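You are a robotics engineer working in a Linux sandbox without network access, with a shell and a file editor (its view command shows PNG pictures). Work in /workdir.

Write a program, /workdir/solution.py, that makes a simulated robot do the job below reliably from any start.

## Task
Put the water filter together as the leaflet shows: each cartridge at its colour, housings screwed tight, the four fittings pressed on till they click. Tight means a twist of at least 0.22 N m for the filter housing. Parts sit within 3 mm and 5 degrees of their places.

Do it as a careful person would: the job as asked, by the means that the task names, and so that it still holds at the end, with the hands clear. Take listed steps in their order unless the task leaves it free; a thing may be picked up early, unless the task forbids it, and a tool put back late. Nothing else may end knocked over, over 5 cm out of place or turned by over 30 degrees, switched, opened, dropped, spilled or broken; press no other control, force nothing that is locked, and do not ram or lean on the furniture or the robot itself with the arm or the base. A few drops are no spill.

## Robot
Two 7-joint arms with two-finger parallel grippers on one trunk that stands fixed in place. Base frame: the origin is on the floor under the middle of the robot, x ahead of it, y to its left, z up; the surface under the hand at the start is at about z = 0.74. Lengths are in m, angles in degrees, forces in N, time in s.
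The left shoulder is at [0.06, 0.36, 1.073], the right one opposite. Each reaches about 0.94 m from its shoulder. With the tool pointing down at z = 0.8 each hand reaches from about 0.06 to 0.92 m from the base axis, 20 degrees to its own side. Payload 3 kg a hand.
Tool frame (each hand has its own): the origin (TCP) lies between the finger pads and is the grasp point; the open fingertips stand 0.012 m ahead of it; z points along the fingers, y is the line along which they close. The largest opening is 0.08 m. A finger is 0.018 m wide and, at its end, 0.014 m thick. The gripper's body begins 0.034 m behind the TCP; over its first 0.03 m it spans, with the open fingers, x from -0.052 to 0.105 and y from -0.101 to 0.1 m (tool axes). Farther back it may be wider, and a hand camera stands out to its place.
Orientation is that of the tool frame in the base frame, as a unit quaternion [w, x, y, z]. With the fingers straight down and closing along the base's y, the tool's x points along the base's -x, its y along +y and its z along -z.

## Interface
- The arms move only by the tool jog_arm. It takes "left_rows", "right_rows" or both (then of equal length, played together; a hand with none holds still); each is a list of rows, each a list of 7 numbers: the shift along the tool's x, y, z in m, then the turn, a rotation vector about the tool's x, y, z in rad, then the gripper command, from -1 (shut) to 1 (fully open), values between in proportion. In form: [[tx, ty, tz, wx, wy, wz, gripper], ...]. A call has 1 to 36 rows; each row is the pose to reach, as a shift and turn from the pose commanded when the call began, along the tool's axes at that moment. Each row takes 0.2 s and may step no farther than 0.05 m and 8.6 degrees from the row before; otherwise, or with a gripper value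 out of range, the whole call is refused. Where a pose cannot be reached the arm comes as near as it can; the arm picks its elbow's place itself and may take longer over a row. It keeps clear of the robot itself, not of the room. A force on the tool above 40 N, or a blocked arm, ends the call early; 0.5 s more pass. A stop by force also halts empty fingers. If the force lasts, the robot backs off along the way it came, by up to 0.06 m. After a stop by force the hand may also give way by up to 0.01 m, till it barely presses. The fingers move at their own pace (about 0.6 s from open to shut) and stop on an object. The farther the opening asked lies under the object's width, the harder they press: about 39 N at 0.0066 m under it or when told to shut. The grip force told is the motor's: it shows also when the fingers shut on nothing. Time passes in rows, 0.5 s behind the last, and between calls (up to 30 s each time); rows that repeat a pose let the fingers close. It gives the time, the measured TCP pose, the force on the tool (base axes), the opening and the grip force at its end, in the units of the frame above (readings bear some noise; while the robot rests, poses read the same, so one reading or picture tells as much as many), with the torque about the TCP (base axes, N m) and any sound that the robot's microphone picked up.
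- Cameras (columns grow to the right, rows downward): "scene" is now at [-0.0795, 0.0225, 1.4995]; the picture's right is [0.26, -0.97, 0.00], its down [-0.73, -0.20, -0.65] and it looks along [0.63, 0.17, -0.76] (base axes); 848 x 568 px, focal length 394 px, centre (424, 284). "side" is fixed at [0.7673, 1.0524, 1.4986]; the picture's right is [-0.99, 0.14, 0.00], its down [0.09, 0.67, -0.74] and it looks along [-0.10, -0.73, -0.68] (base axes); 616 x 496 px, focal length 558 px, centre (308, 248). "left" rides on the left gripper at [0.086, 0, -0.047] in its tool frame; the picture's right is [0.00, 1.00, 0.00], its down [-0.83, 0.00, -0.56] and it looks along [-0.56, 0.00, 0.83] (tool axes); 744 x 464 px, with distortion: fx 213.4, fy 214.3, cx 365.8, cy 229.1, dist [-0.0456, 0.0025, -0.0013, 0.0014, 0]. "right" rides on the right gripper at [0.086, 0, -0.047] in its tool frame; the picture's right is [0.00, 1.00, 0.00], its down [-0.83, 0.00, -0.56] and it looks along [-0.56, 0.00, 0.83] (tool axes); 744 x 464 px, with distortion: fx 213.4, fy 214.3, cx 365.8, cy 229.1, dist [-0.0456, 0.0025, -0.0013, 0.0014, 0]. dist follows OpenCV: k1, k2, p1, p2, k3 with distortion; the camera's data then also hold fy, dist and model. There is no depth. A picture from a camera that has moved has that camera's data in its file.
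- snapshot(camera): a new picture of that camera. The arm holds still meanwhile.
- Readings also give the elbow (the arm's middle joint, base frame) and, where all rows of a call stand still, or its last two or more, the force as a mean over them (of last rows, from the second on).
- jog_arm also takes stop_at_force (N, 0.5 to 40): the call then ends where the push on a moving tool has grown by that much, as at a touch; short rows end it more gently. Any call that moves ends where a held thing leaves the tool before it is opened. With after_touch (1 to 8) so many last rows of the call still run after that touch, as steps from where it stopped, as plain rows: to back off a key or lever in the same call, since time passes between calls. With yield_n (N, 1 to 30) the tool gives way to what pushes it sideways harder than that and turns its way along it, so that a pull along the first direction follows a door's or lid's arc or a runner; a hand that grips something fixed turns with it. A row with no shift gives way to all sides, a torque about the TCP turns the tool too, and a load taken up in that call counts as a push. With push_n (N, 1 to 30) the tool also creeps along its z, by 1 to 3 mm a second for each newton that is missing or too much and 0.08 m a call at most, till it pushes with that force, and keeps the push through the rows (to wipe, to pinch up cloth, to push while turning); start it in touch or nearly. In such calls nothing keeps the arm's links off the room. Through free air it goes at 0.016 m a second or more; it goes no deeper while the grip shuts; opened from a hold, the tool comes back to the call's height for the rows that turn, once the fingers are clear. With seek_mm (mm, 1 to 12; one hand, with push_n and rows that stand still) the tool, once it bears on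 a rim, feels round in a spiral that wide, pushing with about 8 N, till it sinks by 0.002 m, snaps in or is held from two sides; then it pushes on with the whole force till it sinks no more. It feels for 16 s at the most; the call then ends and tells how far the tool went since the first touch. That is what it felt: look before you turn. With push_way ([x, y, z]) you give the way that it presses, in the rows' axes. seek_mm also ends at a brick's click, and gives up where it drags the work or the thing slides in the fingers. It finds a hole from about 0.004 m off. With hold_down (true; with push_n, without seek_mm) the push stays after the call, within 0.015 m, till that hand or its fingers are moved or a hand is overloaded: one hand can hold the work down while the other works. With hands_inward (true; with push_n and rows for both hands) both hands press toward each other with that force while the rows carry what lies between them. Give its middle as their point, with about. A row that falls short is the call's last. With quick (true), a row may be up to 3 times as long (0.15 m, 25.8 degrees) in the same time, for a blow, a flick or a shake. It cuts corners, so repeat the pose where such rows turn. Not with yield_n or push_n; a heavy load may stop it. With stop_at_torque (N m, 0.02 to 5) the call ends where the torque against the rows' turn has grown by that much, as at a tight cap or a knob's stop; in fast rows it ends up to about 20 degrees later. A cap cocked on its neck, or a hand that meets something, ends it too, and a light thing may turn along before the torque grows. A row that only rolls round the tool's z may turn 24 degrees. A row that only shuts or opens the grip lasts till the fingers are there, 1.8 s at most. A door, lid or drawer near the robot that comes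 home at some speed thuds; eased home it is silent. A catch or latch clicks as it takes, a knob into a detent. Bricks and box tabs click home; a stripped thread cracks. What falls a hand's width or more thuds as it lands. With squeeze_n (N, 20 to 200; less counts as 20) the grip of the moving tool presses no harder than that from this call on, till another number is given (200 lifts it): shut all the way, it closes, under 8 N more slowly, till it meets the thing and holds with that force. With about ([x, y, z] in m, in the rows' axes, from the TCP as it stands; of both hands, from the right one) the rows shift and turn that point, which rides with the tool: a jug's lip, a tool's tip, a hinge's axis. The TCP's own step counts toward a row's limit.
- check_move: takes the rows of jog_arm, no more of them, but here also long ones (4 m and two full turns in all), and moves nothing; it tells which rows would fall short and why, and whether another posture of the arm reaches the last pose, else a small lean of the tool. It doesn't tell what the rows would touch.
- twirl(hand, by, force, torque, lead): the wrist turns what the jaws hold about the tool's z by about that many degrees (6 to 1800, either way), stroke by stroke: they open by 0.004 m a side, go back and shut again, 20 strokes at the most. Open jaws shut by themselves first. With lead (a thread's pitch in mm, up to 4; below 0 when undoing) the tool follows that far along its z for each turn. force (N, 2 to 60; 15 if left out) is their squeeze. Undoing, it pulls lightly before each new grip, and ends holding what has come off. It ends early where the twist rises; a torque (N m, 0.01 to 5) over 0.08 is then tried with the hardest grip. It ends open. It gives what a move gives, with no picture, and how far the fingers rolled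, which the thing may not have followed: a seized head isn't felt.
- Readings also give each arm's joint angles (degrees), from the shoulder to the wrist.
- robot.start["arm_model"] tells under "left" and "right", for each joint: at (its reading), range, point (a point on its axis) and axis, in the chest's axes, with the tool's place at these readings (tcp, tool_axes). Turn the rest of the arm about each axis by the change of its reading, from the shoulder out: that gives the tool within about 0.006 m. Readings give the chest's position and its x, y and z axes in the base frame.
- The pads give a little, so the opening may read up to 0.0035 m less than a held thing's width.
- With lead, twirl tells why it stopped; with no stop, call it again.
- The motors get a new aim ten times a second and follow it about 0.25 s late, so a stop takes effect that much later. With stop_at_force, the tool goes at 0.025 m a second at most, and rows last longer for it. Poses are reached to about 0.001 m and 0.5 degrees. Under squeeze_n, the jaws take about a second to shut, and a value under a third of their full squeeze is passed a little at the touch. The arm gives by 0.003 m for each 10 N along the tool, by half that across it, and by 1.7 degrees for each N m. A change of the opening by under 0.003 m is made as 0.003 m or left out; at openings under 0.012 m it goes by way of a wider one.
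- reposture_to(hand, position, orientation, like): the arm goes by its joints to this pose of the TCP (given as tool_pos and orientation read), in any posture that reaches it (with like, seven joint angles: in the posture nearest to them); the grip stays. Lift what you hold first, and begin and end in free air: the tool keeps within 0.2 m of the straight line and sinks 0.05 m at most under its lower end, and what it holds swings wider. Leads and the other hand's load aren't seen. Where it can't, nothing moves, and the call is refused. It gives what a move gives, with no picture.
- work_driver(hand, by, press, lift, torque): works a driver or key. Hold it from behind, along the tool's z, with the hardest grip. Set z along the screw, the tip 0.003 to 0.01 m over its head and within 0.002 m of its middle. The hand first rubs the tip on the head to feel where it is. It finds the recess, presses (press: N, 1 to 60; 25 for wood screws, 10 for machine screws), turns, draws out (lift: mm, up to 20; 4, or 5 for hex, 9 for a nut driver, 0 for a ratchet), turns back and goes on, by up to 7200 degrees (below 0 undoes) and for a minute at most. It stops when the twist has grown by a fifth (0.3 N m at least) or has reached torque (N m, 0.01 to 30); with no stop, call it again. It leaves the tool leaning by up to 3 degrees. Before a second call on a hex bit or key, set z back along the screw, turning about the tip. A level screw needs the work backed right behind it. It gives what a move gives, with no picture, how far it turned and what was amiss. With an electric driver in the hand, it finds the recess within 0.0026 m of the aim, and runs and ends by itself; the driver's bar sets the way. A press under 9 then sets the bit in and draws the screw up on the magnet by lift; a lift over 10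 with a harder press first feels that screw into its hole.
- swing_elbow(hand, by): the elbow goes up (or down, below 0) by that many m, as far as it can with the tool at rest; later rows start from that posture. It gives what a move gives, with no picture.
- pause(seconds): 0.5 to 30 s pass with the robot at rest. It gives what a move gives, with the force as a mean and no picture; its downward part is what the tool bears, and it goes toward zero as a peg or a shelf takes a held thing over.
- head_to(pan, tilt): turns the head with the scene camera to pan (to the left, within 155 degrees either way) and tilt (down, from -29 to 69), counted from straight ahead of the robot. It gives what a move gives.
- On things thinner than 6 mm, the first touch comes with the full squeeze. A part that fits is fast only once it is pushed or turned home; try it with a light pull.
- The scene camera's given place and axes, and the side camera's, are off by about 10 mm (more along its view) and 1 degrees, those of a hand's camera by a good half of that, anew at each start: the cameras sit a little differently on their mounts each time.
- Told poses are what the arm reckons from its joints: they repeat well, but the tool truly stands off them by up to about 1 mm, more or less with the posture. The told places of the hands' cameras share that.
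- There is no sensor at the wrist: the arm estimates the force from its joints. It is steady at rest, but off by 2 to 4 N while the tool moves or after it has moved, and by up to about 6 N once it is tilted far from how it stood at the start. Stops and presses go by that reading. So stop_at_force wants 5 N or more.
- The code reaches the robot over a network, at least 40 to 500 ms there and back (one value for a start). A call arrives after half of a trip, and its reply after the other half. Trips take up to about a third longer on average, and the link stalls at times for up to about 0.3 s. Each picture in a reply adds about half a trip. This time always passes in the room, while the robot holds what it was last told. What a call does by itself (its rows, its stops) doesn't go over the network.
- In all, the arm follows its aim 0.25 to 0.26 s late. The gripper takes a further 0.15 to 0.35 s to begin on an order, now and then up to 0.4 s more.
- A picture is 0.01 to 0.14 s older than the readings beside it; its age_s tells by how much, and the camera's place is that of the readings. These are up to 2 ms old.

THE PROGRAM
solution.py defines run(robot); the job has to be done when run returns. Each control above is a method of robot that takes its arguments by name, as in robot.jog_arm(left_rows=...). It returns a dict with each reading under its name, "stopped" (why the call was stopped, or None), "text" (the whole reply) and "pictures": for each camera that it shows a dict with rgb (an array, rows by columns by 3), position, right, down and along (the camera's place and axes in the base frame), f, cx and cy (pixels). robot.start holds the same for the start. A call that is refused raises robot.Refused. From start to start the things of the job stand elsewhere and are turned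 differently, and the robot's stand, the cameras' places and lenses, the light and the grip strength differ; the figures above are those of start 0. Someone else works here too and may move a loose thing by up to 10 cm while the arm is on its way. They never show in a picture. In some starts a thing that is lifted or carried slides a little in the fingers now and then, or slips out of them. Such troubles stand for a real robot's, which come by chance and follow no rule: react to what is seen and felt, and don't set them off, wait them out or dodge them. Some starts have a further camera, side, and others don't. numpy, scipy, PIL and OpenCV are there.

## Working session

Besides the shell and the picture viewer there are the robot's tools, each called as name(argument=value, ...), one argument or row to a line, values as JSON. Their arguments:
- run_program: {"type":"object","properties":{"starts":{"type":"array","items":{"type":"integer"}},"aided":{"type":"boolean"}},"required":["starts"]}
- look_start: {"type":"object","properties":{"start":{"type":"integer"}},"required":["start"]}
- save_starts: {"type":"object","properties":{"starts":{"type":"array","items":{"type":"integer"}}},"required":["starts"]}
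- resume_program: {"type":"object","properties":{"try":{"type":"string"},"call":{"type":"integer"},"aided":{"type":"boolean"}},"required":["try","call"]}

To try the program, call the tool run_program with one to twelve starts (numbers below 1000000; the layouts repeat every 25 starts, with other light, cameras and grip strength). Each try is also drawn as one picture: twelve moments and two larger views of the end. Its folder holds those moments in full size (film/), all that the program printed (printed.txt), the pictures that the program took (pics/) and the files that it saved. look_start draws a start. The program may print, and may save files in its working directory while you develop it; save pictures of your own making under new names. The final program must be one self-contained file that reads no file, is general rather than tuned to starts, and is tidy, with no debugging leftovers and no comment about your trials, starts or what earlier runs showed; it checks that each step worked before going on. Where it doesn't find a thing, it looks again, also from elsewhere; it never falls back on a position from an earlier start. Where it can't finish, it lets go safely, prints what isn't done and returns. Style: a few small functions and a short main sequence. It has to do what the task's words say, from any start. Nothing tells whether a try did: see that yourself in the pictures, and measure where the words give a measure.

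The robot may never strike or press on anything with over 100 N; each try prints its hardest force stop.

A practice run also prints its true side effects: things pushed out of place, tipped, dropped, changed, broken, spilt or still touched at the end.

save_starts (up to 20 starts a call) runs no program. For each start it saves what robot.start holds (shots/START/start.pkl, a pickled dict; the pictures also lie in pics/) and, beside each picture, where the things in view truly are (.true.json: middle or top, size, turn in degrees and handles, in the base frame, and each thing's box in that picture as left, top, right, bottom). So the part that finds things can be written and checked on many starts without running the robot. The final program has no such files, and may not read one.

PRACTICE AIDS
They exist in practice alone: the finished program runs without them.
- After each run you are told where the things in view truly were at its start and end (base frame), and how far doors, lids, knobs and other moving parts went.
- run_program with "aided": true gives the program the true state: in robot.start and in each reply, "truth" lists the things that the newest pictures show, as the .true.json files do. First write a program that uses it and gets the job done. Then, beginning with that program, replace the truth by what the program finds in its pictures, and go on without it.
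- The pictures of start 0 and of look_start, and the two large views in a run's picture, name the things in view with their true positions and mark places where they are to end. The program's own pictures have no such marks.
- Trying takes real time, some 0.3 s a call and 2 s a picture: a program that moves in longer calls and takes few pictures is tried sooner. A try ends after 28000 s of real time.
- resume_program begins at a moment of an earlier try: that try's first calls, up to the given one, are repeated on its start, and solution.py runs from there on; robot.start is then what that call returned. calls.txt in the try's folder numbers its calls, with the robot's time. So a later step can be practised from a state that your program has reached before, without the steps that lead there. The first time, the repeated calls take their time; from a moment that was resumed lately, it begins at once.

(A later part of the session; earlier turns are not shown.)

```bash
cd /workdir && cat src/b_vision.py src/b2_parts.py
```

```text
# ---------------------------------------------------------------- seeing

# Hues as log(R/G), log(G/B) after white balance.
HUES = {"yellow": (0.15, 1.13), "green": (-0.8, 0.57), "orange": (0.68, 1.1), "red": (1.4, 0.08),
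        "rubber": (1.05, 0.3), "blue": (-0.68, -0.68)}
PAINTS = list(HUES) + ["black", "white", "steel"]
STEEL = PAINTS.index("steel")


def paint_maps(rgb):
    """How likely each pixel is to have each paint."""
    def hues(image):
        return -np.diff(np.log(image + 0.04), axis=-1)

    sample = rgb[::4, ::4].reshape(-1, 3)
    sample = sample[np.linalg.norm(hues(sample / 255) - 0.05, axis=-1) < 0.2]
    white = np.median(sample[sample[:, 1] >= np.percentile(sample[:, 1], 75)], 0)
    hue, light = hues(rgb / white), (rgb / white).max(-1)
    maps = {"steel": np.exp(-(hue ** 2).sum(-1) / 0.2)}
    for name, centre in HUES.items():
        centre = np.float32(centre)
        deeper = np.maximum(hue @ centre / (centre @ centre), 1)
        maps[name] = np.exp(-((hue / deeper[..., None] - centre) ** 2).sum(-1) / 0.2)
    maps["black"] = np.clip((0.5 - light) / 0.25, 0, 1) * maps["steel"]
    maps["white"] = np.clip((light - 0.25) / 0.35, 0, 1) * maps["steel"] ** 2
    return np.stack([maps[name] for name in PAINTS]).astype(np.float32)


def streak_map(rgb):
    """The way that the brightness changes at each pixel, as a complex number of twice its angle."""
    down, right = np.gradient(np.log(rgb + 10), axis=(0, 1))
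    slope = right + 1j * down
    return (slope ** 2).sum(-1) / ((np.abs(slope) ** 2).sum(-1) + 0.006)


class View:
    """A picture of the hand camera. `mount` is how far the camera stands off its told place."""

    def __init__(self, picture, arm, mount):
        self.rgb, self.mount = picture["rgb"].astype(np.float32), mount
        self.told = np.array(picture["position"])
        self.told_axes = Rotation.from_matrix(np.c_[picture["right"], picture["down"], picture["along"]]).as_matrix()
        self.focal, self.centre = np.array([picture["f"], picture["fy"]]), np.array([picture["cx"], picture["cy"]])
        self.lens = picture["dist"]
        smooth = cv2.GaussianBlur(self.rgb, (0, 0), 0.7)
        self.paints, self.streaks = paint_maps(smooth), streak_map(smooth)
        self.free = np.pad(np.ones(np.array(smooth.shape[:2]) - 4, np.float32), 2)
        self.fingers = np.split(arm.position + finger_points(arm.width) @ arm.axes.T, 2)
        self.free = self.without([arm.position + BODY[BODY[:, 0] < 0.025] @ arm.axes.T]).free

    def without(self, clouds):
        """The same picture, less what these clouds of points cover."""
        view = copy.copy(self)
        view.free = self.free.copy()
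        for points in clouds:
            if ((points - self.eye) @ self.told_axes[:, 2]).min() > 0:
                cv2.fillConvexPoly(view.free, cv2.convexHull(self.pixels(points).astype(np.int32)), 0)
        return view

    @property
    def eye(self):
        return self.told + self.told_axes @ self.mount[:3]

    def pixels(self, points):
        seen = (points - self.eye) @ (self.told_axes @ turned(self.mount[3:]))
        x, y = np.moveaxis(seen[..., :2] / np.maximum(seen[..., 2:], 1e-3), -1, 0)
        k1, k2, p1, p2, k3 = self.lens
        r2 = np.minimum(x * x + y * y, 5)
        gain = 1 + r2 * (k1 + r2 * (k2 + r2 * k3))
        return np.stack([x * gain + 2 * p1 * x * y + p2 * (r2 + 2 * x * x),
                         y * gain + 2 * p2 * x * y + p1 * (r2 + 2 * y * y)], -1) * self.focal + self.centre

    def index(self, pixels):
        return tuple(np.clip(np.rint(pixels[..., k]), 0, self.free.shape[1 - k] - 1).astype(int) for k in (1, 0))

    def normals(self, edges):
        """The middle of each edge in the picture, and the way to its inside."""
        ends = self.pixels(edges)
        return ends.mean(-2), unit(ends[..., 1, :] - ends[..., 0, :])[..., ::-1] * [1, -1]

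    def contrast(self, edges, paints, depth):
        """For each edge, how much more its inside has its paint than its outside; and whether it is in view."""
        middle, inward = self.normals(edges)
        reach = np.maximum(depth * self.focal[0] / np.linalg.norm(edges[..., 0, :] - self.eye, axis=-1), 1.5)
        inside, outside = (self.index(middle + sign * inward * reach[..., None]) for sign in (1, -1))
        contrast = self.paints[(paints, *inside)] - self.paints[(paints, *outside)]
        if (paints == STEEL).any():  # it mirrors its surroundings, so its streaks tell more than its colour
            contrast = 0.4 * contrast + 0.6 * (self.streaks[self.index(middle)] * (inward @ [1, -1j]) ** 2).real
        seen = self.free[inside] * self.free[outside]
        return seen * contrast, seen

    def trace(self, edges, paints, window):
        """Finds each edge within so many pixels, to a fraction of a pixel."""
        middle, inward = self.normals(edges)
        steps = np.arange(-window - 2, window + 2.1, 0.5)
        line = (middle[:, None] + inward[:, None] * steps[:, None]).astype(np.float32)
        colours = cv2.remap(self.rgb, line[..., 0], line[..., 1], cv2.INTER_CUBIC)
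        slope = gaussian_filter1d(np.linalg.norm(colours[:, 5:-3] - colours[:, 3:-5], axis=-1), 1, axis=1)
        paint, free = self.paints[(paints[:, None], *self.index(line))], self.free[self.index(line)]
        gain = (paint[:, 8:] - paint[:, :-8] + 0.3 * (paints[:, None] == STEEL)) * free[:, 8:] * free[:, :-8]
        each = np.arange(len(line))
        best = np.clip((slope * (gain > 0.2)).argmax(1), 1, slope.shape[1] - 2)
        before, peak, after = (slope[each, best + k] for k in (-1, 0, 1))
        shift = steps[best + 4] + 0.25 * (before - after) / np.minimum(before - 2 * peak + after, -1e-6)
        found = (gain[each, best] > 0.2) & (peak > 4) & (peak >= before) & (peak >= after)
        return middle + inward * shift[:, None], inward * found[:, None]


class Shape:
    """Cylinders (paint, one end, other end, radius) and flat marks (paint, line anticlockwise round it)."""

    def __init__(self, cylinders, marks=()):
        paints, starts, ends, radii = zip(*cylinders)
        self.paints = np.array([PAINTS.index(paint) if paint else -1 for paint in paints])
        self.starts, self.radii, spans = np.array(starts, float), np.array(radii), np.subtract(ends, starts)
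        self.ways, self.lengths = unit(spans), np.linalg.norm(spans, axis=1)
        rims, cores = [], []
        for start, span, way, radius in zip(self.starts, spans, self.ways, radii):
            across, count = unit(np.cross(way, [0.3, 1, 0.1])), int(np.clip(radius / 0.0005, 8, 40))
            spokes = turned(np.arange(count)[:, None] * way * 2 * np.pi / count) @ across
            rims += [np.c_[end + radius * spokes, np.cross(way, spokes)] for end in (start, start + span)]
            count = int(np.clip(span @ way / 0.003, 1, 20))
            cores += [[*(start + span * (k + 0.5) / count), *way, radius] for k in range(count)]
        self.rims, self.cores = np.vstack(rims), np.array(cores)
        self.marks = [(edge, PAINTS.index(paint)) for paint, line in marks for edge in zip(line, line[1:])]

    def paint_at(self, eye, points):
        """The paint that the ray from the eye through each point meets first."""
        rays, offsets = (points - eye)[:, None], eye - self.starts
        climb, level = (rays * self.ways).sum(-1) + 1e-12, (offsets * self.ways).sum(-1)
        rays, offsets = rays - climb[..., None] * self.ways, offsets - level[:, None] * self.ways
        a, b = (rays ** 2).sum(-1) + 1e-12, (rays * offsets).sum(-1)
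        root = np.sqrt(np.maximum(b * b - a * ((offsets ** 2).sum(-1) - self.radii ** 2), 0))
        caps = np.array([-level / climb, (self.lengths - level) / climb])
        enter, leave = np.maximum((-b - root) / a, caps.min(0)), np.minimum((root - b) / a, caps.max(0))
        enter[enter >= leave] = np.inf
        return np.where(np.isfinite(enter).any(1), self.paints[enter.argmin(1)], -1)

    def outline(self, eye):
        """Seen from a point of its own frame: short edges that run anticlockwise round a paint, and that paint."""
        core, way, radius = self.cores[:, :3], self.cores[:, 3:6], self.cores[:, 6:]
        side = np.cross(core - eye, way)
        sine = np.minimum(radius / (np.linalg.norm(side, axis=1, keepdims=True) + 1e-9), 1)
        near, wide = core + radius * sine * np.cross(unit(side), way), radius * unit(side) * np.sqrt(1 - sine ** 2)
        points, ways = np.hsplit(np.vstack([self.rims, np.c_[near + wide, way], np.c_[near - wide, way]]), 2)
        inward = np.cross(ways, unit(points - eye))
        left, right = (self.paint_at(eye, points + sign * 0.0002 * unit(inward)) for sign in (1, -1))
        keep = np.tile((left != right) & (np.linalg.norm(inward, axis=1) > 0.2), 2) & (np.r_[left, right] >= 0)
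        edges = points[:, None] + ways[:, None] * [[-0.0005], [0.0005]]
        edges, paints = zip(*zip(np.r_[edges, edges[:, ::-1]][keep], np.r_[left, right][keep]), *self.marks)
        return np.array(edges), np.array(paints)


def place_axes(place):
    """A place is [x, y, z, yaw, tilt x, tilt y]: the thing is turned about its own axis, then tipped."""
    return turned(np.radians(place[..., [4, 5, 3]] * [1, 1, 0])) @ turned(UP * np.radians(place[..., 3:4]))


def placed(points, place):
    """From a thing's frame to the robot's."""
    return place[:3] + points @ place_axes(place).T


def support(views, shape, places, depth=0.0012, every=1, least_seen=0.6):
    """How well the pictures bear out a thing at each of these places, from 0 to about 0.8."""
    places = np.atleast_2d(places)
    axes, sums = place_axes(places), np.zeros((2, len(places)))
    for view in views:
        eyes = np.einsum("ni,nij->nj", view.eye - places[:, :3], axes)
        sides = np.rint(unit(eyes) * 4) @ [1, 10, 100]
        for side in np.unique(sides):
            same = np.flatnonzero(sides == side)
            edges, paints = shape.outline(eyes[same].mean(0))
            for some in np.array_split(same, len(same) // 2000 + 1):
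                moved = places[some, None, None, :3] + edges[::every] @ axes[some, None].swapaxes(-1, -2)
                sums[:, some] += np.mean(view.contrast(moved, paints[::every], depth), -1)
    return sums[0] / np.maximum(sums[1], least_seen)


def refine(views, shape, place, freedom, windows=(5, 3, 2, 1.5), mount_spread=np.zeros(6)):
    """Fits a place to the edges in the pictures; with mount_spread, the camera's mount as well.

    `freedom` is how far off each number of the place may be, or rows of changes that are as likely.
    """
    mount = views[0].mount
    values = np.r_[place, mount]
    steps = block_diag(np.diag(freedom) if np.ndim(freedom) == 1 else freedom, np.diag(mount_spread))
    steps = steps[steps.any(1)]
    offset = np.r_[np.zeros(6), mount] @ np.linalg.pinv(steps)

    def misses(values):
        mount[:] = values[6:]
        return np.concatenate([((view.pixels(placed(own, values[:6])).mean(1) - found) * inward).sum(1)
                               for view, own, (found, inward) in traced])

    for window in windows:
        traced = []
        for view in views:
            own, paints = shape.outline((view.eye - values[:3]) @ place_axes(values))
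            traced.append((view, own, view.trace(placed(own, values[:6]), paints, window)))
        miss, change = misses(values), np.zeros(len(steps))
        slopes = np.array([(misses(values + 0.01 * step) - miss) / 0.01 for step in steps])
        for scale in np.linspace(window, max(0.4, window / 4), 6):
            weighted = slopes / (1 + ((miss + change @ slopes) / scale) ** 2)
            change = -np.linalg.solve(weighted @ slopes.T + np.eye(len(steps)), weighted @ miss + offset)
        values, offset = values + change @ steps, offset + change
        mount[:] = values[6:]
    return values[:6]


def search(views, kind, middle, reach, postures):
    """Tries a thing in these postures on a grid round a point; yields the best places."""
    steps = np.arange(-reach, reach + 1e-6, kind.grain)
    grid = np.pad(middle[:2] + np.stack(np.meshgrid(steps, steps), -1).reshape(-1, 2), ((0, 0), (0, 4)))
    places = []
    for view in views:
        close, found = grid[np.linalg.norm(grid[:, :2] - view.eye[:2], axis=1) < 0.5], []
        for posture, axes in zip(postures, place_axes(postures)):
            near = close + posture
            for paint, point in kind.marks:
                spots = view.index(view.pixels(near[:, :3] + axes @ point))
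                near = near[view.paints[PAINTS.index(paint)][spots] * view.free[spots] > 0.3]
            found.append(near)
        found = np.vstack(found)
        places.append(found[np.argsort(-support([view], kind.shape, found, kind.grain, 7))[:600]] if len(found) else found)
    places = np.unique(np.vstack(places), axis=0)
    scores = support(views, kind.shape, places, kind.grain, 2, 0.8) if len(places) else []
    while len(places) and scores.max() > 0.08:
        best = places[scores.argmax()]
        yield best
        apart = np.linalg.norm(places[:, :2] - best[:2], axis=1) > 0.016
        places, scores = places[apart], scores[apart]



# ---------------------------------------------------------------- the parts

def stack(*layers, at=(0, 0)):
    return [(paint, [*at, low], [*at, high], radius) for paint, low, high, radius in layers]


def pipe(paint, line, radius):
    return [(paint, start, end, radius) for start, end in zip(line, line[1:])]


def circle(x, y, z, radius):
    return [x, y, z] + radius * heading(np.linspace(0, 360, 21))


def rectangle(paint, x, y, z, half_x, half_y):
    corners = [x, y, z] + np.array([[1, 1, 0], [-1, 1, 0], [-1, -1, 0], [1, -1, 0]]) * [half_x, half_y, 0]
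    return [(paint, np.linspace(a, b, int(np.clip(np.linalg.norm(b - a) / 0.004, 5, 14)))[1:-1])
            for a, b in zip(corners, np.roll(corners, -1, 0))]


def grips(pitches, turns, point, width):
    """Ways to take an upright part: azimuth from its x axis, pitch, the TCP in its frame, its width there."""
    return [(turn, pitch, *point, width) for turn in turns for pitch in pitches]


def side_grips(turns, point, width, shy=0.008):
    """Ways to take a part that lies on its side, `shy` of its axis so that the fingertips clear the table."""
    return [grip for turn in turns for grip in grips([35, 40, 45, 50, 90], [turn], point - shy * heading(turn), width)]


@dataclass(eq=False)
class Kind:
    name: str
    shape: Shape
    marks: list  # (paint, point) that a search starts from
    least: float  # support that counts as seen
    rest: float  # height of its frame over the table as it is laid out
    posts: list  # (x, radius, top) of upright cylinders that cover it
    grips: list = None
    play: float = 0.014  # how much wider than the part the jaws open to take it
    entry: float = 0.014  # how far above its seat it begins to engage
    keyed: bool = False  # whether its yaw matters
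    grain: float = 0.002  # the step of a search

    def standing(self, z, yaws=range(0, 360, 12)):
        return np.array([[0, 0, z, yaw, 0, 0] for yaw in (yaws if self.keyed else [0])], float)

    def resting(self, levels, tilts, step=6):
        """Its places when tipped by these angles, with its middle over the origin and its lowest point at a level."""
        places = [np.r_[0, 0, 0, way + turn, tilt * heading(way + 90)[:2]] for tilt in tilts
                  for way in (range(0, 360, step) if tilt or self.keyed else [0])
                  for turn in ((90, -90) if tilt and self.keyed else [0])]
        return np.array([place - [*cloud.mean(0)[:2], cloud[:, 2].min() - level, 0, 0, 0]
                         for place, cloud in zip(places, map(self.cloud, places)) for level in levels])

    def cloud(self, place):
        return placed(self.shape.rims[::2, :3], place)


# The base's frame: origin on its top at the middle collar, x to the inlet end, y to the labels.
COLLARS = {"green": -0.088, "yellow": 0.088, "black": 0.0}
DRAIN, INLET, TAP, OUTLET = (0.158, 0.0237), (0.158, -0.0223), (-0.162, 0.0238), (-0.162, -0.022)
LEANS = range(-50, 56, 5)
BEND = 0.0132 * heading(np.linspace(180, 90, 4))[:, [0, 2, 1]]
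ARCH = np.vstack([[0, 0, 0.0338], [0.0132, 0, 0.0876] + BEND, [0.024, 0, 0.0876] + BEND[::-1] * [-1, 1, 1],
                  [0.0372, 0, 0.0783]])

BASE = Kind("base", Shape(
    stack(("red", 0, 0.0127, 0.0101), (None, 0, 0.0128, 0.0049), at=DRAIN)
    + stack(("blue", 0, 0.0127, 0.0101), (None, 0, 0.0128, 0.0049), at=INLET),
    [("orange", circle(*TAP, 0, 0.0107)), ("black", circle(*OUTLET, 0.0128, 0.005)),
     *rectangle("white", -0.004, 0.0004, -0.0015, 0.184, 0.0477),
     *[side for paint, x in COLLARS.items() for side in rectangle(paint, x, 0.0378, 0, 0.0239, 0.0049)]]),
    [(paint, [x, 0.0378, 0]) for paint, x in COLLARS.items()], 0.17, 0.034,
    [(x, 0.05, 0) for x in np.linspace(-0.15, 0.15, 9)], keyed=True, grain=0.003)
SEAL = Kind("seal", Shape(pipe("rubber", 0.0262 * heading(np.linspace(0, 360, 31)), 0.0023)),
            [("rubber", [0.0262, 0, 0]), ("rubber", [-0.013, 0.0227, 0])], 0.25, 0.0183, [(0, 0.0285, 0.0023)],
            grips([0], [0], (0, 0.0253, 0.0103), 0.0046)
            + [(0, lean, -0.008 * np.sin(np.radians(lean)), 0.0253 * side, 0.008 * np.cos(np.radians(lean)), 0.0046)
               for lean in (-45, -30, -15, 15, 30, 45) for side in (1, -1)], play=0.0085, entry=0.0148)
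CARTRIDGES = {paint: Kind(
    paint + " cartridge", Shape(stack(("white", 0.0008, 0.008, 0.019), (paint, 0.008, 0.082, 0.0185),
                                      ("white", 0.082, 0.0892, 0.019), ("black", 0.0007, 0.0893, 0.0042))),
    [(paint, [0, 0, 0.016]), (paint, [0, 0, 0.028])], 0.22, 0, [(0, 0.019, 0.09)],
    grips(range(-20, 21, 5), [0], (0, 0, 0.074), 0.0376) + grips(range(25, 51, 5), [0], (0, 0, 0.08), 0.0376)
    + grips([50], [0], (-0.005, 0, 0.083), 0.0376) + grips([90], [0], (0, 0, 0.045), 0.0376), play=0.02, entry=0.016)
    for paint in COLLARS}
HOUSING = Kind("housing", Shape(stack(("blue", 0.0013, 0.0132, 0.0285), (None, 0.0132, 0.0882, 0.0271),
                                      ("blue", 0.0882, 0.0906, 0.0274), ("blue", 0.0906, 0.1071, 0.0169))),
               [("blue", [0, y, 0.103]) for y in (-0.008, 0.008)], 0.15, 0, [(0, 0.0285, 0.096), (0, 0.018, 0.108)],
               grips([0], [0], (0, 0, 0.079), 0.0543) + grips(range(10, 51, 5), [0], (0, 0, 0.083), 0.0543)
               + grips([90], [0], (-0.002, 0, 0.06), 0.0543), play=0.02, entry=0.087, grain=0.0025)
STOPPER = Kind("stopper", Shape(stack(("red", 0.0008, 0.014, 0.0047), ("red", 0.014, 0.0264, 0.0086))),
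               [("red", [0, 0, 0.02])], 0.3, 0.008, [(0, 0.0086, 0.027)],
               grips(LEANS, [0], (0, 0, 0.027), 0.0165) + side_grips([0], (0, 0, 0.026), 0.0165))
ELBOW = Kind("elbow", Shape(stack(("blue", 0.0005, 0.014, 0.0047), ("blue", 0.014, 0.0332, 0.009),
                                  ("blue", 0.0332, 0.036, 0.0061)) + pipe("blue", [[0, 0, 0.026], [0.0195, 0, 0.026]], 0.0064)),
             [("blue", [0, 0, 0.026]), ("blue", [0.015, 0, 0.026])], 0.22, 0.008, [(0, 0.009, 0.036), (0.013, 0.007, 0.033)],
             grips(LEANS, [90, -90], (0.0055, 0, 0.031), 0.0281) + grips(LEANS, [0, 180], (0.002, 0, 0.031), 0.0175)
             + side_grips([90, -90], (0.0055, 0, 0.03), 0.0281), keyed=True)
KNOB = Kind("knob", Shape(stack(("orange", 0.0003, 0.0177, 0.0123), ("orange", 0.0177, 0.0188, 0.011))),
            [("orange", [0, 0, 0.012])], 0.3, 0.008, [(0, 0.0123, 0.019)],
            grips(range(-30, 31, 5), [0], (0, 0, 0.018), 0.024) + side_grips([0], (0, 0, 0.017), 0.024, 0.005))
SPOUT = Kind("spout", Shape(stack(("steel", 0, 0.0143, 0.0045), ("steel", 0.0143, 0.0338, 0.0095)) + pipe("steel", ARCH, 0.0053)),
             [("steel", point) for point in ARCH[[0, 1, 4, 8]]], 0.12, 0.008,
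             [(x, 0.0075, 0.108) for x in (0, 0.013, 0.026, 0.039)],
             grips(LEANS, [0, 180], (0.014, 0, 0.098), 0.0101) + grips(LEANS, [90, -90], (0.0184, 0, 0.088), 0.047)
             + side_grips([90, -90], (0.0184, 0, 0.085), 0.047, 0.01), play=0.022, keyed=True)
FITTINGS = {KNOB: 0, STOPPER: 0.05, ELBOW: 0.105, SPOUT: 0.165}  # how far along their board they stand

# The leaflet's steps: each part with its seat [x, y, z, yaw] in the base's frame.
LEAFLET = [[(SEAL, [x, 0, 0.002, 0]) for x in COLLARS.values()],
           [(CARTRIDGES[paint], [x, 0, 0, 0]) for paint, x in COLLARS.items()],
           [(HOUSING, [x, 0, 0.004, 0]) for x in COLLARS.values()],
           [(STOPPER, [*DRAIN, 0, 0])], [(ELBOW, [*INLET, 0, 90])], [(KNOB, [*TAP, 0, 0])], [(SPOUT, [*OUTLET, 0, 90])]]
```

```bash
cd /workdir && cat src/c_plan.py src/d_find.py
```

```text
# ---------------------------------------------------------------- what is known

TABLE = 0.74


@dataclass(eq=False)
class Part:
    kind: Kind
    place: np.ndarray = None  # where it was last seen or left
    home: np.ndarray = None  # where it was laid out
    seat: list = None
    lost: bool = False
    touched: bool = False
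    fitted: bool = False


@dataclass
class Load:
    """The part in the hand, with its origin and axes in the tool's frame, where it was taken and how wide."""
    part: Part
    origin: np.ndarray
    axes: np.ndarray
    source: np.ndarray
    width: float

    def place(self, arm):
        axes = arm.axes @ self.axes
        tilt = Rotation.align_vectors([axes[:, 2]], [UP])[0]
        yaw = bearing(tilt.inv().apply(axes[:, 0]))
        return np.array([*arm.position + arm.axes @ self.origin, yaw, *tilt.as_rotvec(degrees=True)[:2]])

    def pose_for(self, place):
        pose = pose_of(place[:3], place_axes(place) @ self.axes.T)
        return pose - [*tool_axes(pose) @ self.origin, 0, 0]


class Job:
    """The arm, its camera and the scene. `bench` is the base's first place, which tells where the leaflets stand."""

    def __init__(self, robot):
        self.robot, self.arm, self.mount = robot, Arm(robot, "left"), np.zeros(6)
        self.parts, self.table = [Part(kind) for kind, _ in sum(LEAFLET, [])], TABLE
        self.base = self.bench = self.load = None

    def look(self):
        return View(self.robot.snapshot(camera="left")["pictures"]["left"], self.arm, self.mount)

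    def over_base(self, pose):
        return np.array([*placed(np.array(pose[:3]), self.base), self.base[3] + pose[3], pose[4]])

    def seat(self, part):
        return np.array([*self.over_base([*part.seat, 0]), 0])

    def target(self, part):
        """Where the hand lets a part go: a seal is laid on top of its collar."""
        return self.seat(part) + [0, 0, SEAL.entry * (part.kind is SEAL), 0, 0, 0]

    def loose(self, but=None):
        return [part for part in self.parts
                if part is not but and part.place is not None and not (part.fitted or part.lost)]

    def posts(self, but):
        """Upright cylinders (x, y, radius, top) round the base, the boards and all parts but one."""
        posts = posts_of(BASE, self.base)
        for x, y in {(x, y) for _, (x, y, _, _) in sum(LEAFLET, [])} - {but and tuple(but.seat[:2])}:
            posts.append((*placed(np.array([x, y, 0]), self.base)[:2], 0.0105 if y else 0.027, self.base[2] + 0.015))
        for part in self.parts:
            if part.kind.rest and part.home is not None:
                posts.append((*part.home[:2], 0.042, self.table + 0.008))
                posts += [(*part.home[:2], part.kind.posts[0][1], self.table + 0.016)] * part.touched
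            if part.fitted:
                posts += posts_of(part.kind, self.seat(part))
        return posts + [post for part in self.loose(but) for post in posts_of(part.kind, part.place)]


def tilt_of(place):
    return np.hypot(*place[4:])


def facing(place, yaw):
    return np.array([*place[:3], yaw, *place[4:]])


def posts_of(kind, place):
    lean = abs(np.sin(np.radians(tilt_of(place))))
    return [(x, y, radius, z + radius * lean) for offset, radius, top in kind.posts for x, y, z in
            placed(np.linspace([offset, 0, top], [offset, 0, 0], 1 + int(lean * top / 0.008)), place)]


# ---------------------------------------------------------------- planning

AZIMUTHS = np.arange(-180, 180, 10)
RELEASE = 0.005  # how much the jaws open to let a part go
LINK = 0.053  # radius of the wrist's links


def hand_at(poses, points):
    return poses[:, None, :3] + points @ tool_axes(poses).swapaxes(1, 2)


def links_at(arm, poses):
    """Points in the last links of the arm: first the wrist, last the forearm, which bulges to one side."""
    along, tcp = tool_axes(poses)[:, :, 2], poses[:, :3]
    flange = tcp - 0.207 * along
    side = unit(np.cross(arm.shoulder - flange, along))
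    wrist = flange + 0.088 * np.cross(along, side)
    forearm = wrist + 0.11 * unit(arm.shoulder - wrist)
    return np.stack([wrist, flange, tcp - 0.14 * along, wrist + 0.085 * side, forearm, forearm + 0.075 * side], 1)


def clearance(job, points, posts):
    """Least distance of each set of points from the table and from upright cylinders."""
    least = (points[..., 2] - job.table).min(-1)
    for x, y, radius, top in posts:
        out, over = np.hypot(points[..., 0] - x, points[..., 1] - y) - radius, points[..., 2] - top
        distance = np.where((out > 0) & (over > 0), np.hypot(out, over), np.maximum(out, over))
        least = np.minimum(least, distance.min(-1))
    return least


def leaflet_costs(job, poses):
    """Keeps the hand off the leaflets behind the base: one stands upright, the one at the inlet end leans back."""
    points = np.concatenate([poses[:, None, :3], hand_at(poses, BODY[::3]), links_at(job.arm, poses)], 1)
    x, y, z = np.moveaxis((points - job.bench[:3]) @ place_axes(job.bench), -1, 0)
    room = np.maximum(y + 0.1 - 0.06 * np.abs(x) + 0.7 * z * (x > 0.05), z - 0.235)
    room[:, -6:] -= LINK
    return np.maximum(np.minimum(room[:, 0] - 0.042, 0.02) - room.min(1), 0) ** 2 * 1e4


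def pose_costs(job, poses, part, width):
    """How awkward each pose is with this part: little room, little reach to spare, much lean."""
    shoulder, links = job.arm.shoulder, links_at(job.arm, poses)
    posts = [post for post in job.posts(part) if np.linalg.norm(post[:2] - poses[0, :2]) < 0.35]
    room = np.minimum.reduce([clearance(job, hand_at(poses, BODY), posts), clearance(job, links, posts) - LINK,
                              2.5 * clearance(job, hand_at(poses, finger_points(width)), posts) + 0.004])
    spare = 0.7194 - np.linalg.norm(links[:, 0] - shoulder, axis=1)
    roll = np.abs(wrapped(poses[:, 3] - bearing(poses[:, :3] - shoulder) + 45))
    costs = (np.maximum(0.025 - room, 0) ** 2 * 2e4 + np.maximum(0.02 - spare, 0) * 100 + leaflet_costs(job, poses)
             + np.abs(poses[:, 4]) / 25 + roll / 200 + np.maximum(roll - 120, 0) / 10)
    return np.where((room > 0.002) & (spare > 0.001) & (roll < 150), costs, np.inf)


def in_hand(grip):
    """The origin and the axes that a part has in the tool's frame with a grip."""
    axes = tool_axes(np.r_[0, 0, 0, grip[:2]]).T
    return -axes @ grip[2:5], axes


def grasp_poses(places, grip):
    """The poses for a grip on a part at these places, and by how much the level jaws miss its slant."""
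    origin, axes = in_hand(grip)
    wanted = place_axes(places) @ axes.T
    poses = pose_of(places[..., :3], wanted)
    poses[..., :3] -= tool_axes(poses) @ origin
    return poses, np.abs(wanted[..., 2, 1])


def grip_costs(job, part, place, play):
    """The cost of each grip on a part at a place, and the yaw that the part then has."""
    yaws = np.array([place[3]]) if part.kind.keyed else AZIMUTHS + bearing(place[4:])
    places = np.array([facing(place, yaw) for yaw in yaws])
    costs = np.full((len(part.kind.grips), len(yaws)), np.inf)
    for row, grip in zip(costs, np.array(part.kind.grips)):
        poses, slant = grasp_poses(places, grip)
        fair = (slant < 0.35) & (np.abs(poses[:, 4]) < 60)
        if fair.any():
            row[fair] = pose_costs(job, poses[fair], part, grip[5] + play) + 100 * slant[fair] ** 2
    return costs.min(1), yaws[costs.argmin(1)]


def spare_places(job, part):
    """Where a part can be set down to be gripped anew: in a free holder, or where a tall part has stood."""
    kind, places = part.kind, []
    if kind in (ELBOW, SPOUT):
        holder = part.home[:3] - (FITTINGS[kind] - FITTINGS[STOPPER]) * heading(part.home[3] - 90)
        places += [np.r_[point, yaw, 0, 0] for yaw in AZIMUTHS for point in (holder, placed(np.r_[OUTLET, 0.002], job.base))]
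    spots = [other.home for other in job.parts if other.touched and not other.kind.rest]
    spots += [part.place] * bool(part.place[2] < job.table + 0.03 and tilt_of(part.place) > 45)
    tilts = [0] * (kind not in (STOPPER, ELBOW, SPOUT)) + [90] * bool(tilt_of(part.place) > 45)
    posts = job.posts(part)
    for spot, posture in itertools.product(spots, kind.resting([job.table], tilts, 30)):
        place = posture + [*spot[:2], 0, 0, 0, 0]
        if clearance(job, kind.cloud(place) * [1, 1, 0] + UP * (job.table + 0.004), posts) > 0.003:
            places.append(place)
    return places


@dataclass
class Plan:
    grip: np.ndarray
    pick_yaw: float
    spot: np.ndarray  # where the part goes; None for its seat
    put_yaw: float

    def pick(self, part):
        return grasp_poses(part.place if part.kind.keyed else facing(part.place, self.pick_yaw), self.grip)[0]

    def put(self, job, part):
        place = job.target(part) if self.spot is None else self.spot
        return place if part.kind.keyed else facing(place, self.put_yaw)


def plan(job, part):
    """Chooses the grip, and where the part goes with it: to its seat, or to a place on the way there."""
    pick, pick_yaws = grip_costs(job, part, part.place, part.kind.play)
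    if part.kind is SEAL and tilt_of(part.place) < 10 and np.isfinite(pick[0]):
        pick[1:] = np.inf
    puts, spots = [grip_costs(job, part, job.target(part), RELEASE)], [None]
    if (pick + puts[0][0]).min() > 14 and part.kind is not SEAL:
        spots += spare_places(job, part)
        puts += [grip_costs(job, part, spot, part.kind.play) for spot in spots[1:]]
    put, put_yaws = np.swapaxes(puts, 0, 1)
    onward = np.r_[0, np.full(len(spots) - 1, np.inf)]
    for _ in range(2):
        onward = np.minimum(onward, 6 + (put + (put + onward[:, None]).min(0)).min(1))
    costs = pick + put + onward[:, None]
    spot, grip = np.unravel_index(costs.argmin(), costs.shape)
    if np.isinf(costs.min()):
        raise Trouble("the hand finds no room")
    return Plan(np.array(part.kind.grips[grip]), pick_yaws[grip], spots[spot], put_yaws[spot, grip])


def safe_heights(job, way):
    """The least height of each pose: a load is carried low, an empty hand goes over everything."""
    load, points = job.load, np.vstack([BODY[::2], finger_points(job.arm.width)])
    if not load:
        return way[:, 2] + job.table + 0.15 - hand_at(way, points)[..., 2].min(1)
    points = hand_at(way, np.vstack([points, load.origin + load.part.kind.cloud(np.zeros(6)) @ load.axes.T]))
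    girth = np.r_[np.zeros(points.shape[1]), [LINK] * 6]
    x, y, z = np.moveaxis(np.concatenate([points, links_at(job.arm, way)], 1), -1, 0)
    ground = np.full(z.shape, job.table + 0.004)
    for post_x, post_y, radius, top in job.posts(load.part):
        ground[(np.hypot(x - post_x, y - post_y) < radius + girth + 0.012) & (ground < top)] = top
    return way[:, 2] + (ground + 0.02 + girth - z).max(1)


def course(job, start, goal, *bends):
    """Poses from start to goal that pass over all that stands on the way, and the cost of going there."""
    corners = np.array([start[:2], *bends, goal[:2]])
    marks = np.cumsum([0, *np.linalg.norm(np.diff(corners, axis=0), axis=1) + 1e-6])
    length = marks[-1] + 0.002 * np.abs(goal - start)[3:].sum()
    shares = np.linspace(0, 1, int(length / 0.01) + 2)
    way = start + shares[:, None] * (goal - start)
    way[:, :2] = np.transpose([np.interp(shares * marks[-1], marks, column) for column in corners.T])
    heights = safe_heights(job, way)
    heights[[0, -1]] = np.maximum(heights[[0, -1]], [start[2], goal[2]])
    way[:, 2] = (heights - 2 * length * np.abs(shares - shares[:, None])).max(1)
    worry = leaflet_costs(job, way).mean() if job.bench is not None else 0
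    return way, length * (way[:, 2].mean() - job.table + 0.01 * worry)


def travel(job, goal):
    """Goes to a pose, round or over whatever stands on the way."""
    arm, start, goal = job.arm, job.arm.pose, job.arm.unwound(goal)
    pace = dict(speed=0.1, spin=30) if job.load else {}
    if np.abs(goal - start) @ [1, 1, 0, 0.002, 0.002] > 0.02:
        detours = [] if job.bench is None else [start[:2] + 0.1 * heading(job.bench[3] + turn)[:2] for turn in range(0, 181, 30)]
        way, _ = min([course(job, start, goal)] + [course(job, start, goal, bend) for bend in detours], key=lambda pair: pair[1])
        if way[0, 2] > start[2] + 0.002:
            arm.go(way[0], **pace)
        arm.go(*way, **pace)
    if np.abs(goal - arm.pose).max() > 0.0005:
        arm.go(goal, **pace)


# ---------------------------------------------------------------- finding things

MOUNT_SPREAD = np.array([0.008] * 3 + [0.012] * 3)
OVERVIEWS = np.array([[0.58, 0.36, 1.06, 0, 0], [0.5, 0.2, 1.1, -45, 0], [0.6, 0.5, 1.1, -60, 10]])
# Poses in the base's frame.
CALIBRATION = [(-0.05, 0.03, 0.146, 0, -10), (0.05, 0.03, 0.146, -180, -10), (0, -0.02, 0.146, -90, 10)]
LOOKOUTS = [(0, 0.1, 0.2, -90, 0), (-0.28, 0.06, 0.21, -90, 0), (0.26, 0.11, 0.2, -90, -5), (0.26, 0.03, 0.2, -30, 10),
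            (0.2, 0.22, 0.2, -60, -10), (-0.1, 0.2, 0.2, -120, -10), (-0.25, 0.05, 0.24, -160, 0)]


def uncovered(job, view, but=None):
    """A picture without the fingers, the load and the fitted parts, but for those under one seat."""
    clouds = [part.kind.cloud(job.seat(part)) for part in job.parts if part.fitted and part.seat[:2] != but]
    return view.without(view.fingers + clouds + ([job.load.part.kind.cloud(job.load.place(job.arm))] if job.load else []))


def search_base(job, view, middle, reach):
    for place in search([view], BASE, middle, reach, BASE.standing(job.table + BASE.rest, range(0, 360, 3))):
        return place if support([view], BASE.shape, place, BASE.grain)[0] > BASE.least else None


def find_base(job):
    """Looks for the base from high up."""
    for pose in OVERVIEWS:
        travel(job, pose)
        view = job.look()
        view = view.without(view.fingers)
        place = search_base(job, view, pose, 0.45)
        if place is not None:
            job.base = place
            return view
    raise Trouble("the base is not in sight")


def calibrate(job):
    """Fits the hand camera's mount and the base's place together, from several sides."""
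    for _ in range(3):
        job.mount[:] = 0
        views = [find_base(job)]
        for pose in CALIBRATION:
            travel(job, job.over_base(pose))
            views.append(uncovered(job, job.look()))
            job.base = refine(views, BASE.shape, job.base, [0.02, 0.02, 0.002, 3, 0, 0], (14, 10, 6, 3, 2, 1.5), MOUNT_SPREAD)
        if abs(job.base[2] - BASE.rest - TABLE) < 0.003:
            job.base[2] = TABLE + BASE.rest
        job.base = refine(views, BASE.shape, job.base, [0.02, 0.02, 0, 3, 0, 0], (2, 1.5, 1.5), MOUNT_SPREAD)
        job.bench, job.table = job.base, job.base[2] - BASE.rest
        if min(support([view], BASE.shape, job.base)[0] for view in views) > 0.25:
            return views
    raise Trouble("the pictures of the base do not agree")


def sight_base(job, view):
    """Follows the base in a new picture; False if it has moved by more than a little."""
    known, view = job.base, uncovered(job, view)
    for attempt in range(2):
        guess = search_base(job, view, known, 0.15) if attempt else known
        if guess is not None:
            freedom = np.array([0.001, 0.001, 0, 0.3, 0, 0]) * (10 if attempt else 1)
            place = refine([view], BASE.shape, guess, freedom, (8, 5, 3, 2, 1.5, 1.5))
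            if support([view], BASE.shape, place, least_seen=0.3)[0] > 0.22:
                job.base = place
                return np.linalg.norm((place - known)[:4] * [1, 1, 1, 0.003]) < 0.008
    view = find_base(job)
    job.base = refine([uncovered(job, view)], BASE.shape, job.base, [0.01, 0.01, 0, 3, 0, 0], (6, 3, 2, 1.5))
    return False


def sight(part, views, guess, any_posture=False):
    """Fits a part near a guess; True if the pictures bear it out."""
    kind, views = part.kind, [view.without(view.fingers) for view in views]
    freedom = [0.004, 0.004, 0.004 * any_posture, 8 * kind.keyed, 8 * any_posture, 8 * any_posture]
    place = refine(views, kind.shape, guess, freedom, (6, 4, 2, 1.5, 1.5))
    if any_posture and tilt_of(place) < 5 and kind is not SPOUT:
        place = refine(views, kind.shape, place * [1, 1, 1, 1, 0, 0], freedom[:4] + [0, 0], (2, 1.5))
    scores = [support([view], kind.shape, place)[0] for view in views]
    seen = (np.median(scores) if any_posture else max(scores)) > kind.least
    if seen:
        part.place, part.lost = place, False
        part.home = part.home if part.touched else place
    return seen


def candidates(job, part, views, middle, reach, postures):
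    """The likeliest places of a part round a point, but for those that other things take up."""
    ports = [BASE.shape.rims[:, :3][BASE.shape.rims[:, 1] * sign > 0] for sign in (1, -1)] + [circle(*TAP, 0, 0.012)]
    views = [uncovered(job, view, part.seat and part.seat[:2]).without(placed(port, job.base) for port in ports)
             for view in views]
    for guess in itertools.islice(search(views, part.kind, middle, reach, postures), 10):
        x, y, _ = (guess[:3] - job.bench[:3]) @ place_axes(job.bench)
        if abs(x) < 0.55 and y > -0.13 and all(np.linalg.norm((guess - other.place)[:2]) > 0.02 for other in job.loose(part)):
            yield guess


def spot(job, part, views, middle, reach, postures, any_posture=False):
    return any(sight(part, views, guess, any_posture) for guess in candidates(job, part, views, middle, reach, postures))


def spot_laid_out(job, part, views):
    """Searches for a part as it is laid out; the elbow and the spout stand in line with the knob and the stopper."""
    kind, z = part.kind, job.table + part.kind.rest
    if not kind.keyed:
        return spot(job, part, views, job.base, 0.55, kind.standing(z))
    row = {other.kind: other.place for other in job.loose()}
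    if KNOB not in row or STOPPER not in row:
        return False
    yaw = bearing(row[STOPPER] - row[KNOB])
    middle = row[KNOB][:3] + FITTINGS[kind] * heading(yaw)
    return spot(job, part, views, middle, 0.004, kind.standing(z, [yaw + 90]))


def survey(job, views):
    """Goes from lookout to lookout till all parts are found."""
    wanted = sorted(job.parts, key=lambda part: part.kind.keyed)
    for count, pose in enumerate(LOOKOUTS, 1):
        travel(job, job.over_base(pose))
        views.append(job.look())
        if count >= 3:
            wanted = [part for part in wanted if not spot_laid_out(job, part, views)]
            if not wanted:
                return
    for part in wanted:
        hunt(job, part)


def views_round(job, point, height, count):
    """Takes pictures of a point from several sides."""
    outward = (point[:3] - job.arm.shoulder) * [1, 1, 0]
    above, front = point[:3] - unit(outward) * max(np.linalg.norm(outward) - 0.68, 0), heading(job.bench[3] + 90)
    above += front * max(0.03, 0.06 - (above - job.bench[:3]) @ front)
    poses = np.array([[*above[:2], job.table + height, azimuth, 0] for azimuth in AZIMUTHS])
    costs = np.minimum(pose_costs(job, poses, None, job.arm.width), 1000)
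    for _ in range(count):
        pose = poses[costs.argmin()]
        costs += 30 * np.maximum(1 - np.abs(wrapped(AZIMUTHS - pose[3])) / 80, 0)
        travel(job, pose)
        yield job.look()


def inspect(job, part, guess):
    """Settles by close pictures from three sides whether a part is near a guess, and how it lies."""
    kind, middle = part.kind, part.kind.cloud(guess).mean(0)
    views = list(views_round(job, middle, 0.18, 3))
    tilts = (0, 15, 30, 45, 60, 75) if kind is SEAL else (0, 75, 90, 105)
    postures = kind.resting(job.table + np.arange(0, 0.055, 0.006), tilts, 8)
    if kind.posts[0][2] > 0.04:
        postures = postures[place_axes(postures)[:, :, 2] @ place_axes(guess)[:, 2] > 0.85]
    if not spot(job, part, views, middle, 0.024, postures, any_posture=True):
        return False
    top = place_axes(part.place)[:, 2]
    if part.kind in CARTRIDGES.values() and tilt_of(part.place) > 45 and top @ heading(job.bench[3] + 110) < 0:
        part.place = np.r_[part.place[:3] + 0.09 * top, 0, part.place[4:] * (1 - 180 / tilt_of(part.place))]
    return True


def hunt(job, part):
    """Looks for a part that may lie anyhow: round where it was last, then from the lookouts."""
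    def views():
        if part.place is not None:
            yield from views_round(job, part.place, 0.26, 2)
        for pose in LOOKOUTS:
            travel(job, job.over_base(pose))
            yield job.look()

    tilts = (0, 30, 55) if part.kind is SEAL else (0, 90)
    part.lost, postures = True, part.kind.resting(job.table + np.array([0, 0.017, 0.036]), tilts, 8)
    for view in views():
        for guess in itertools.islice(candidates(job, part, [view], view.eye, 0.36, postures), 3):
            if sight(Part(part.kind), [view], guess) and inspect(job, part, guess):
                return
    raise Trouble("it is not in sight")


def follow(job, part, view):
    """Finds a part again in a new picture, where it was or near there."""
    known = part.place
    turns = range(-40, 41, 10) if part.kind.keyed else [0]
    postures = np.array([[0, 0, known[2], known[3] + turn, *known[4:]] for turn in turns])
    return sight(part, [view], known) or spot(job, part, [view], known, 0.13, postures)


def slid(place, arm, slides):
    """The place of the load after it has slid (ahead, sideways, up) and pitched between the jaws."""
    side = heading(arm.pose[3] + 90)
    turns = slides[:, 3:] * side
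    origins = place[:3] - arm.position + slides[:, :3] @ [np.cross(side, UP), side, UP]
    origins = np.einsum("nij,nj->ni", turned(np.radians(turns)), origins)
    return np.c_[arm.position + origins, np.full(len(slides), place[3]), place[4:] + turns[:, :2]]


def sight_load(job, view):
    """Measures how the load sits in the jaws; False if it has slid. Fittings are too small for that."""
    arm, load, kind = job.arm, job.load, job.load.part.kind
    if arm.width < 0.002:
        raise Trouble("the hand is empty")
    if kind in FITTINGS:
        return True
    known, spread = load.place(arm), np.array([0.002, 0.0007, 0.006, 8])
    views = [view.without(view.fingers if kind is SEAL else [])]
    slides = np.array(list(itertools.product([-0.003, 0, 0.003], [0], np.arange(-0.03, 0.007, 0.002), range(-30, 31, 5))))
    guesses = slid(known, arm, slides)
    scores = support(views, kind.shape, guesses, 0.002, least_seen=0.4) - 0.003 * ((slides / spread) ** 2).sum(1)
    places = [refine(views, kind.shape, guess, slid(guess, arm, np.diag(spread)) - guess)
              for guess in [known, *guesses[np.argsort(-scores)[:2]]]]
    scores = support(views, kind.shape, places, least_seen=0.4) + [0.03, 0, 0]
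    place = places[scores.argmax()]
    if scores.max() < kind.least:
        raise Trouble("it sits askew in the hand")
    if np.linalg.norm((place - known) * [1, 1, 1, 0, 0.0005, 0.0005]) < 0.0025:
        return True
    load.origin, load.axes = (place[:3] - arm.position) @ arm.axes, arm.axes.T @ place_axes(place)
    return False
```

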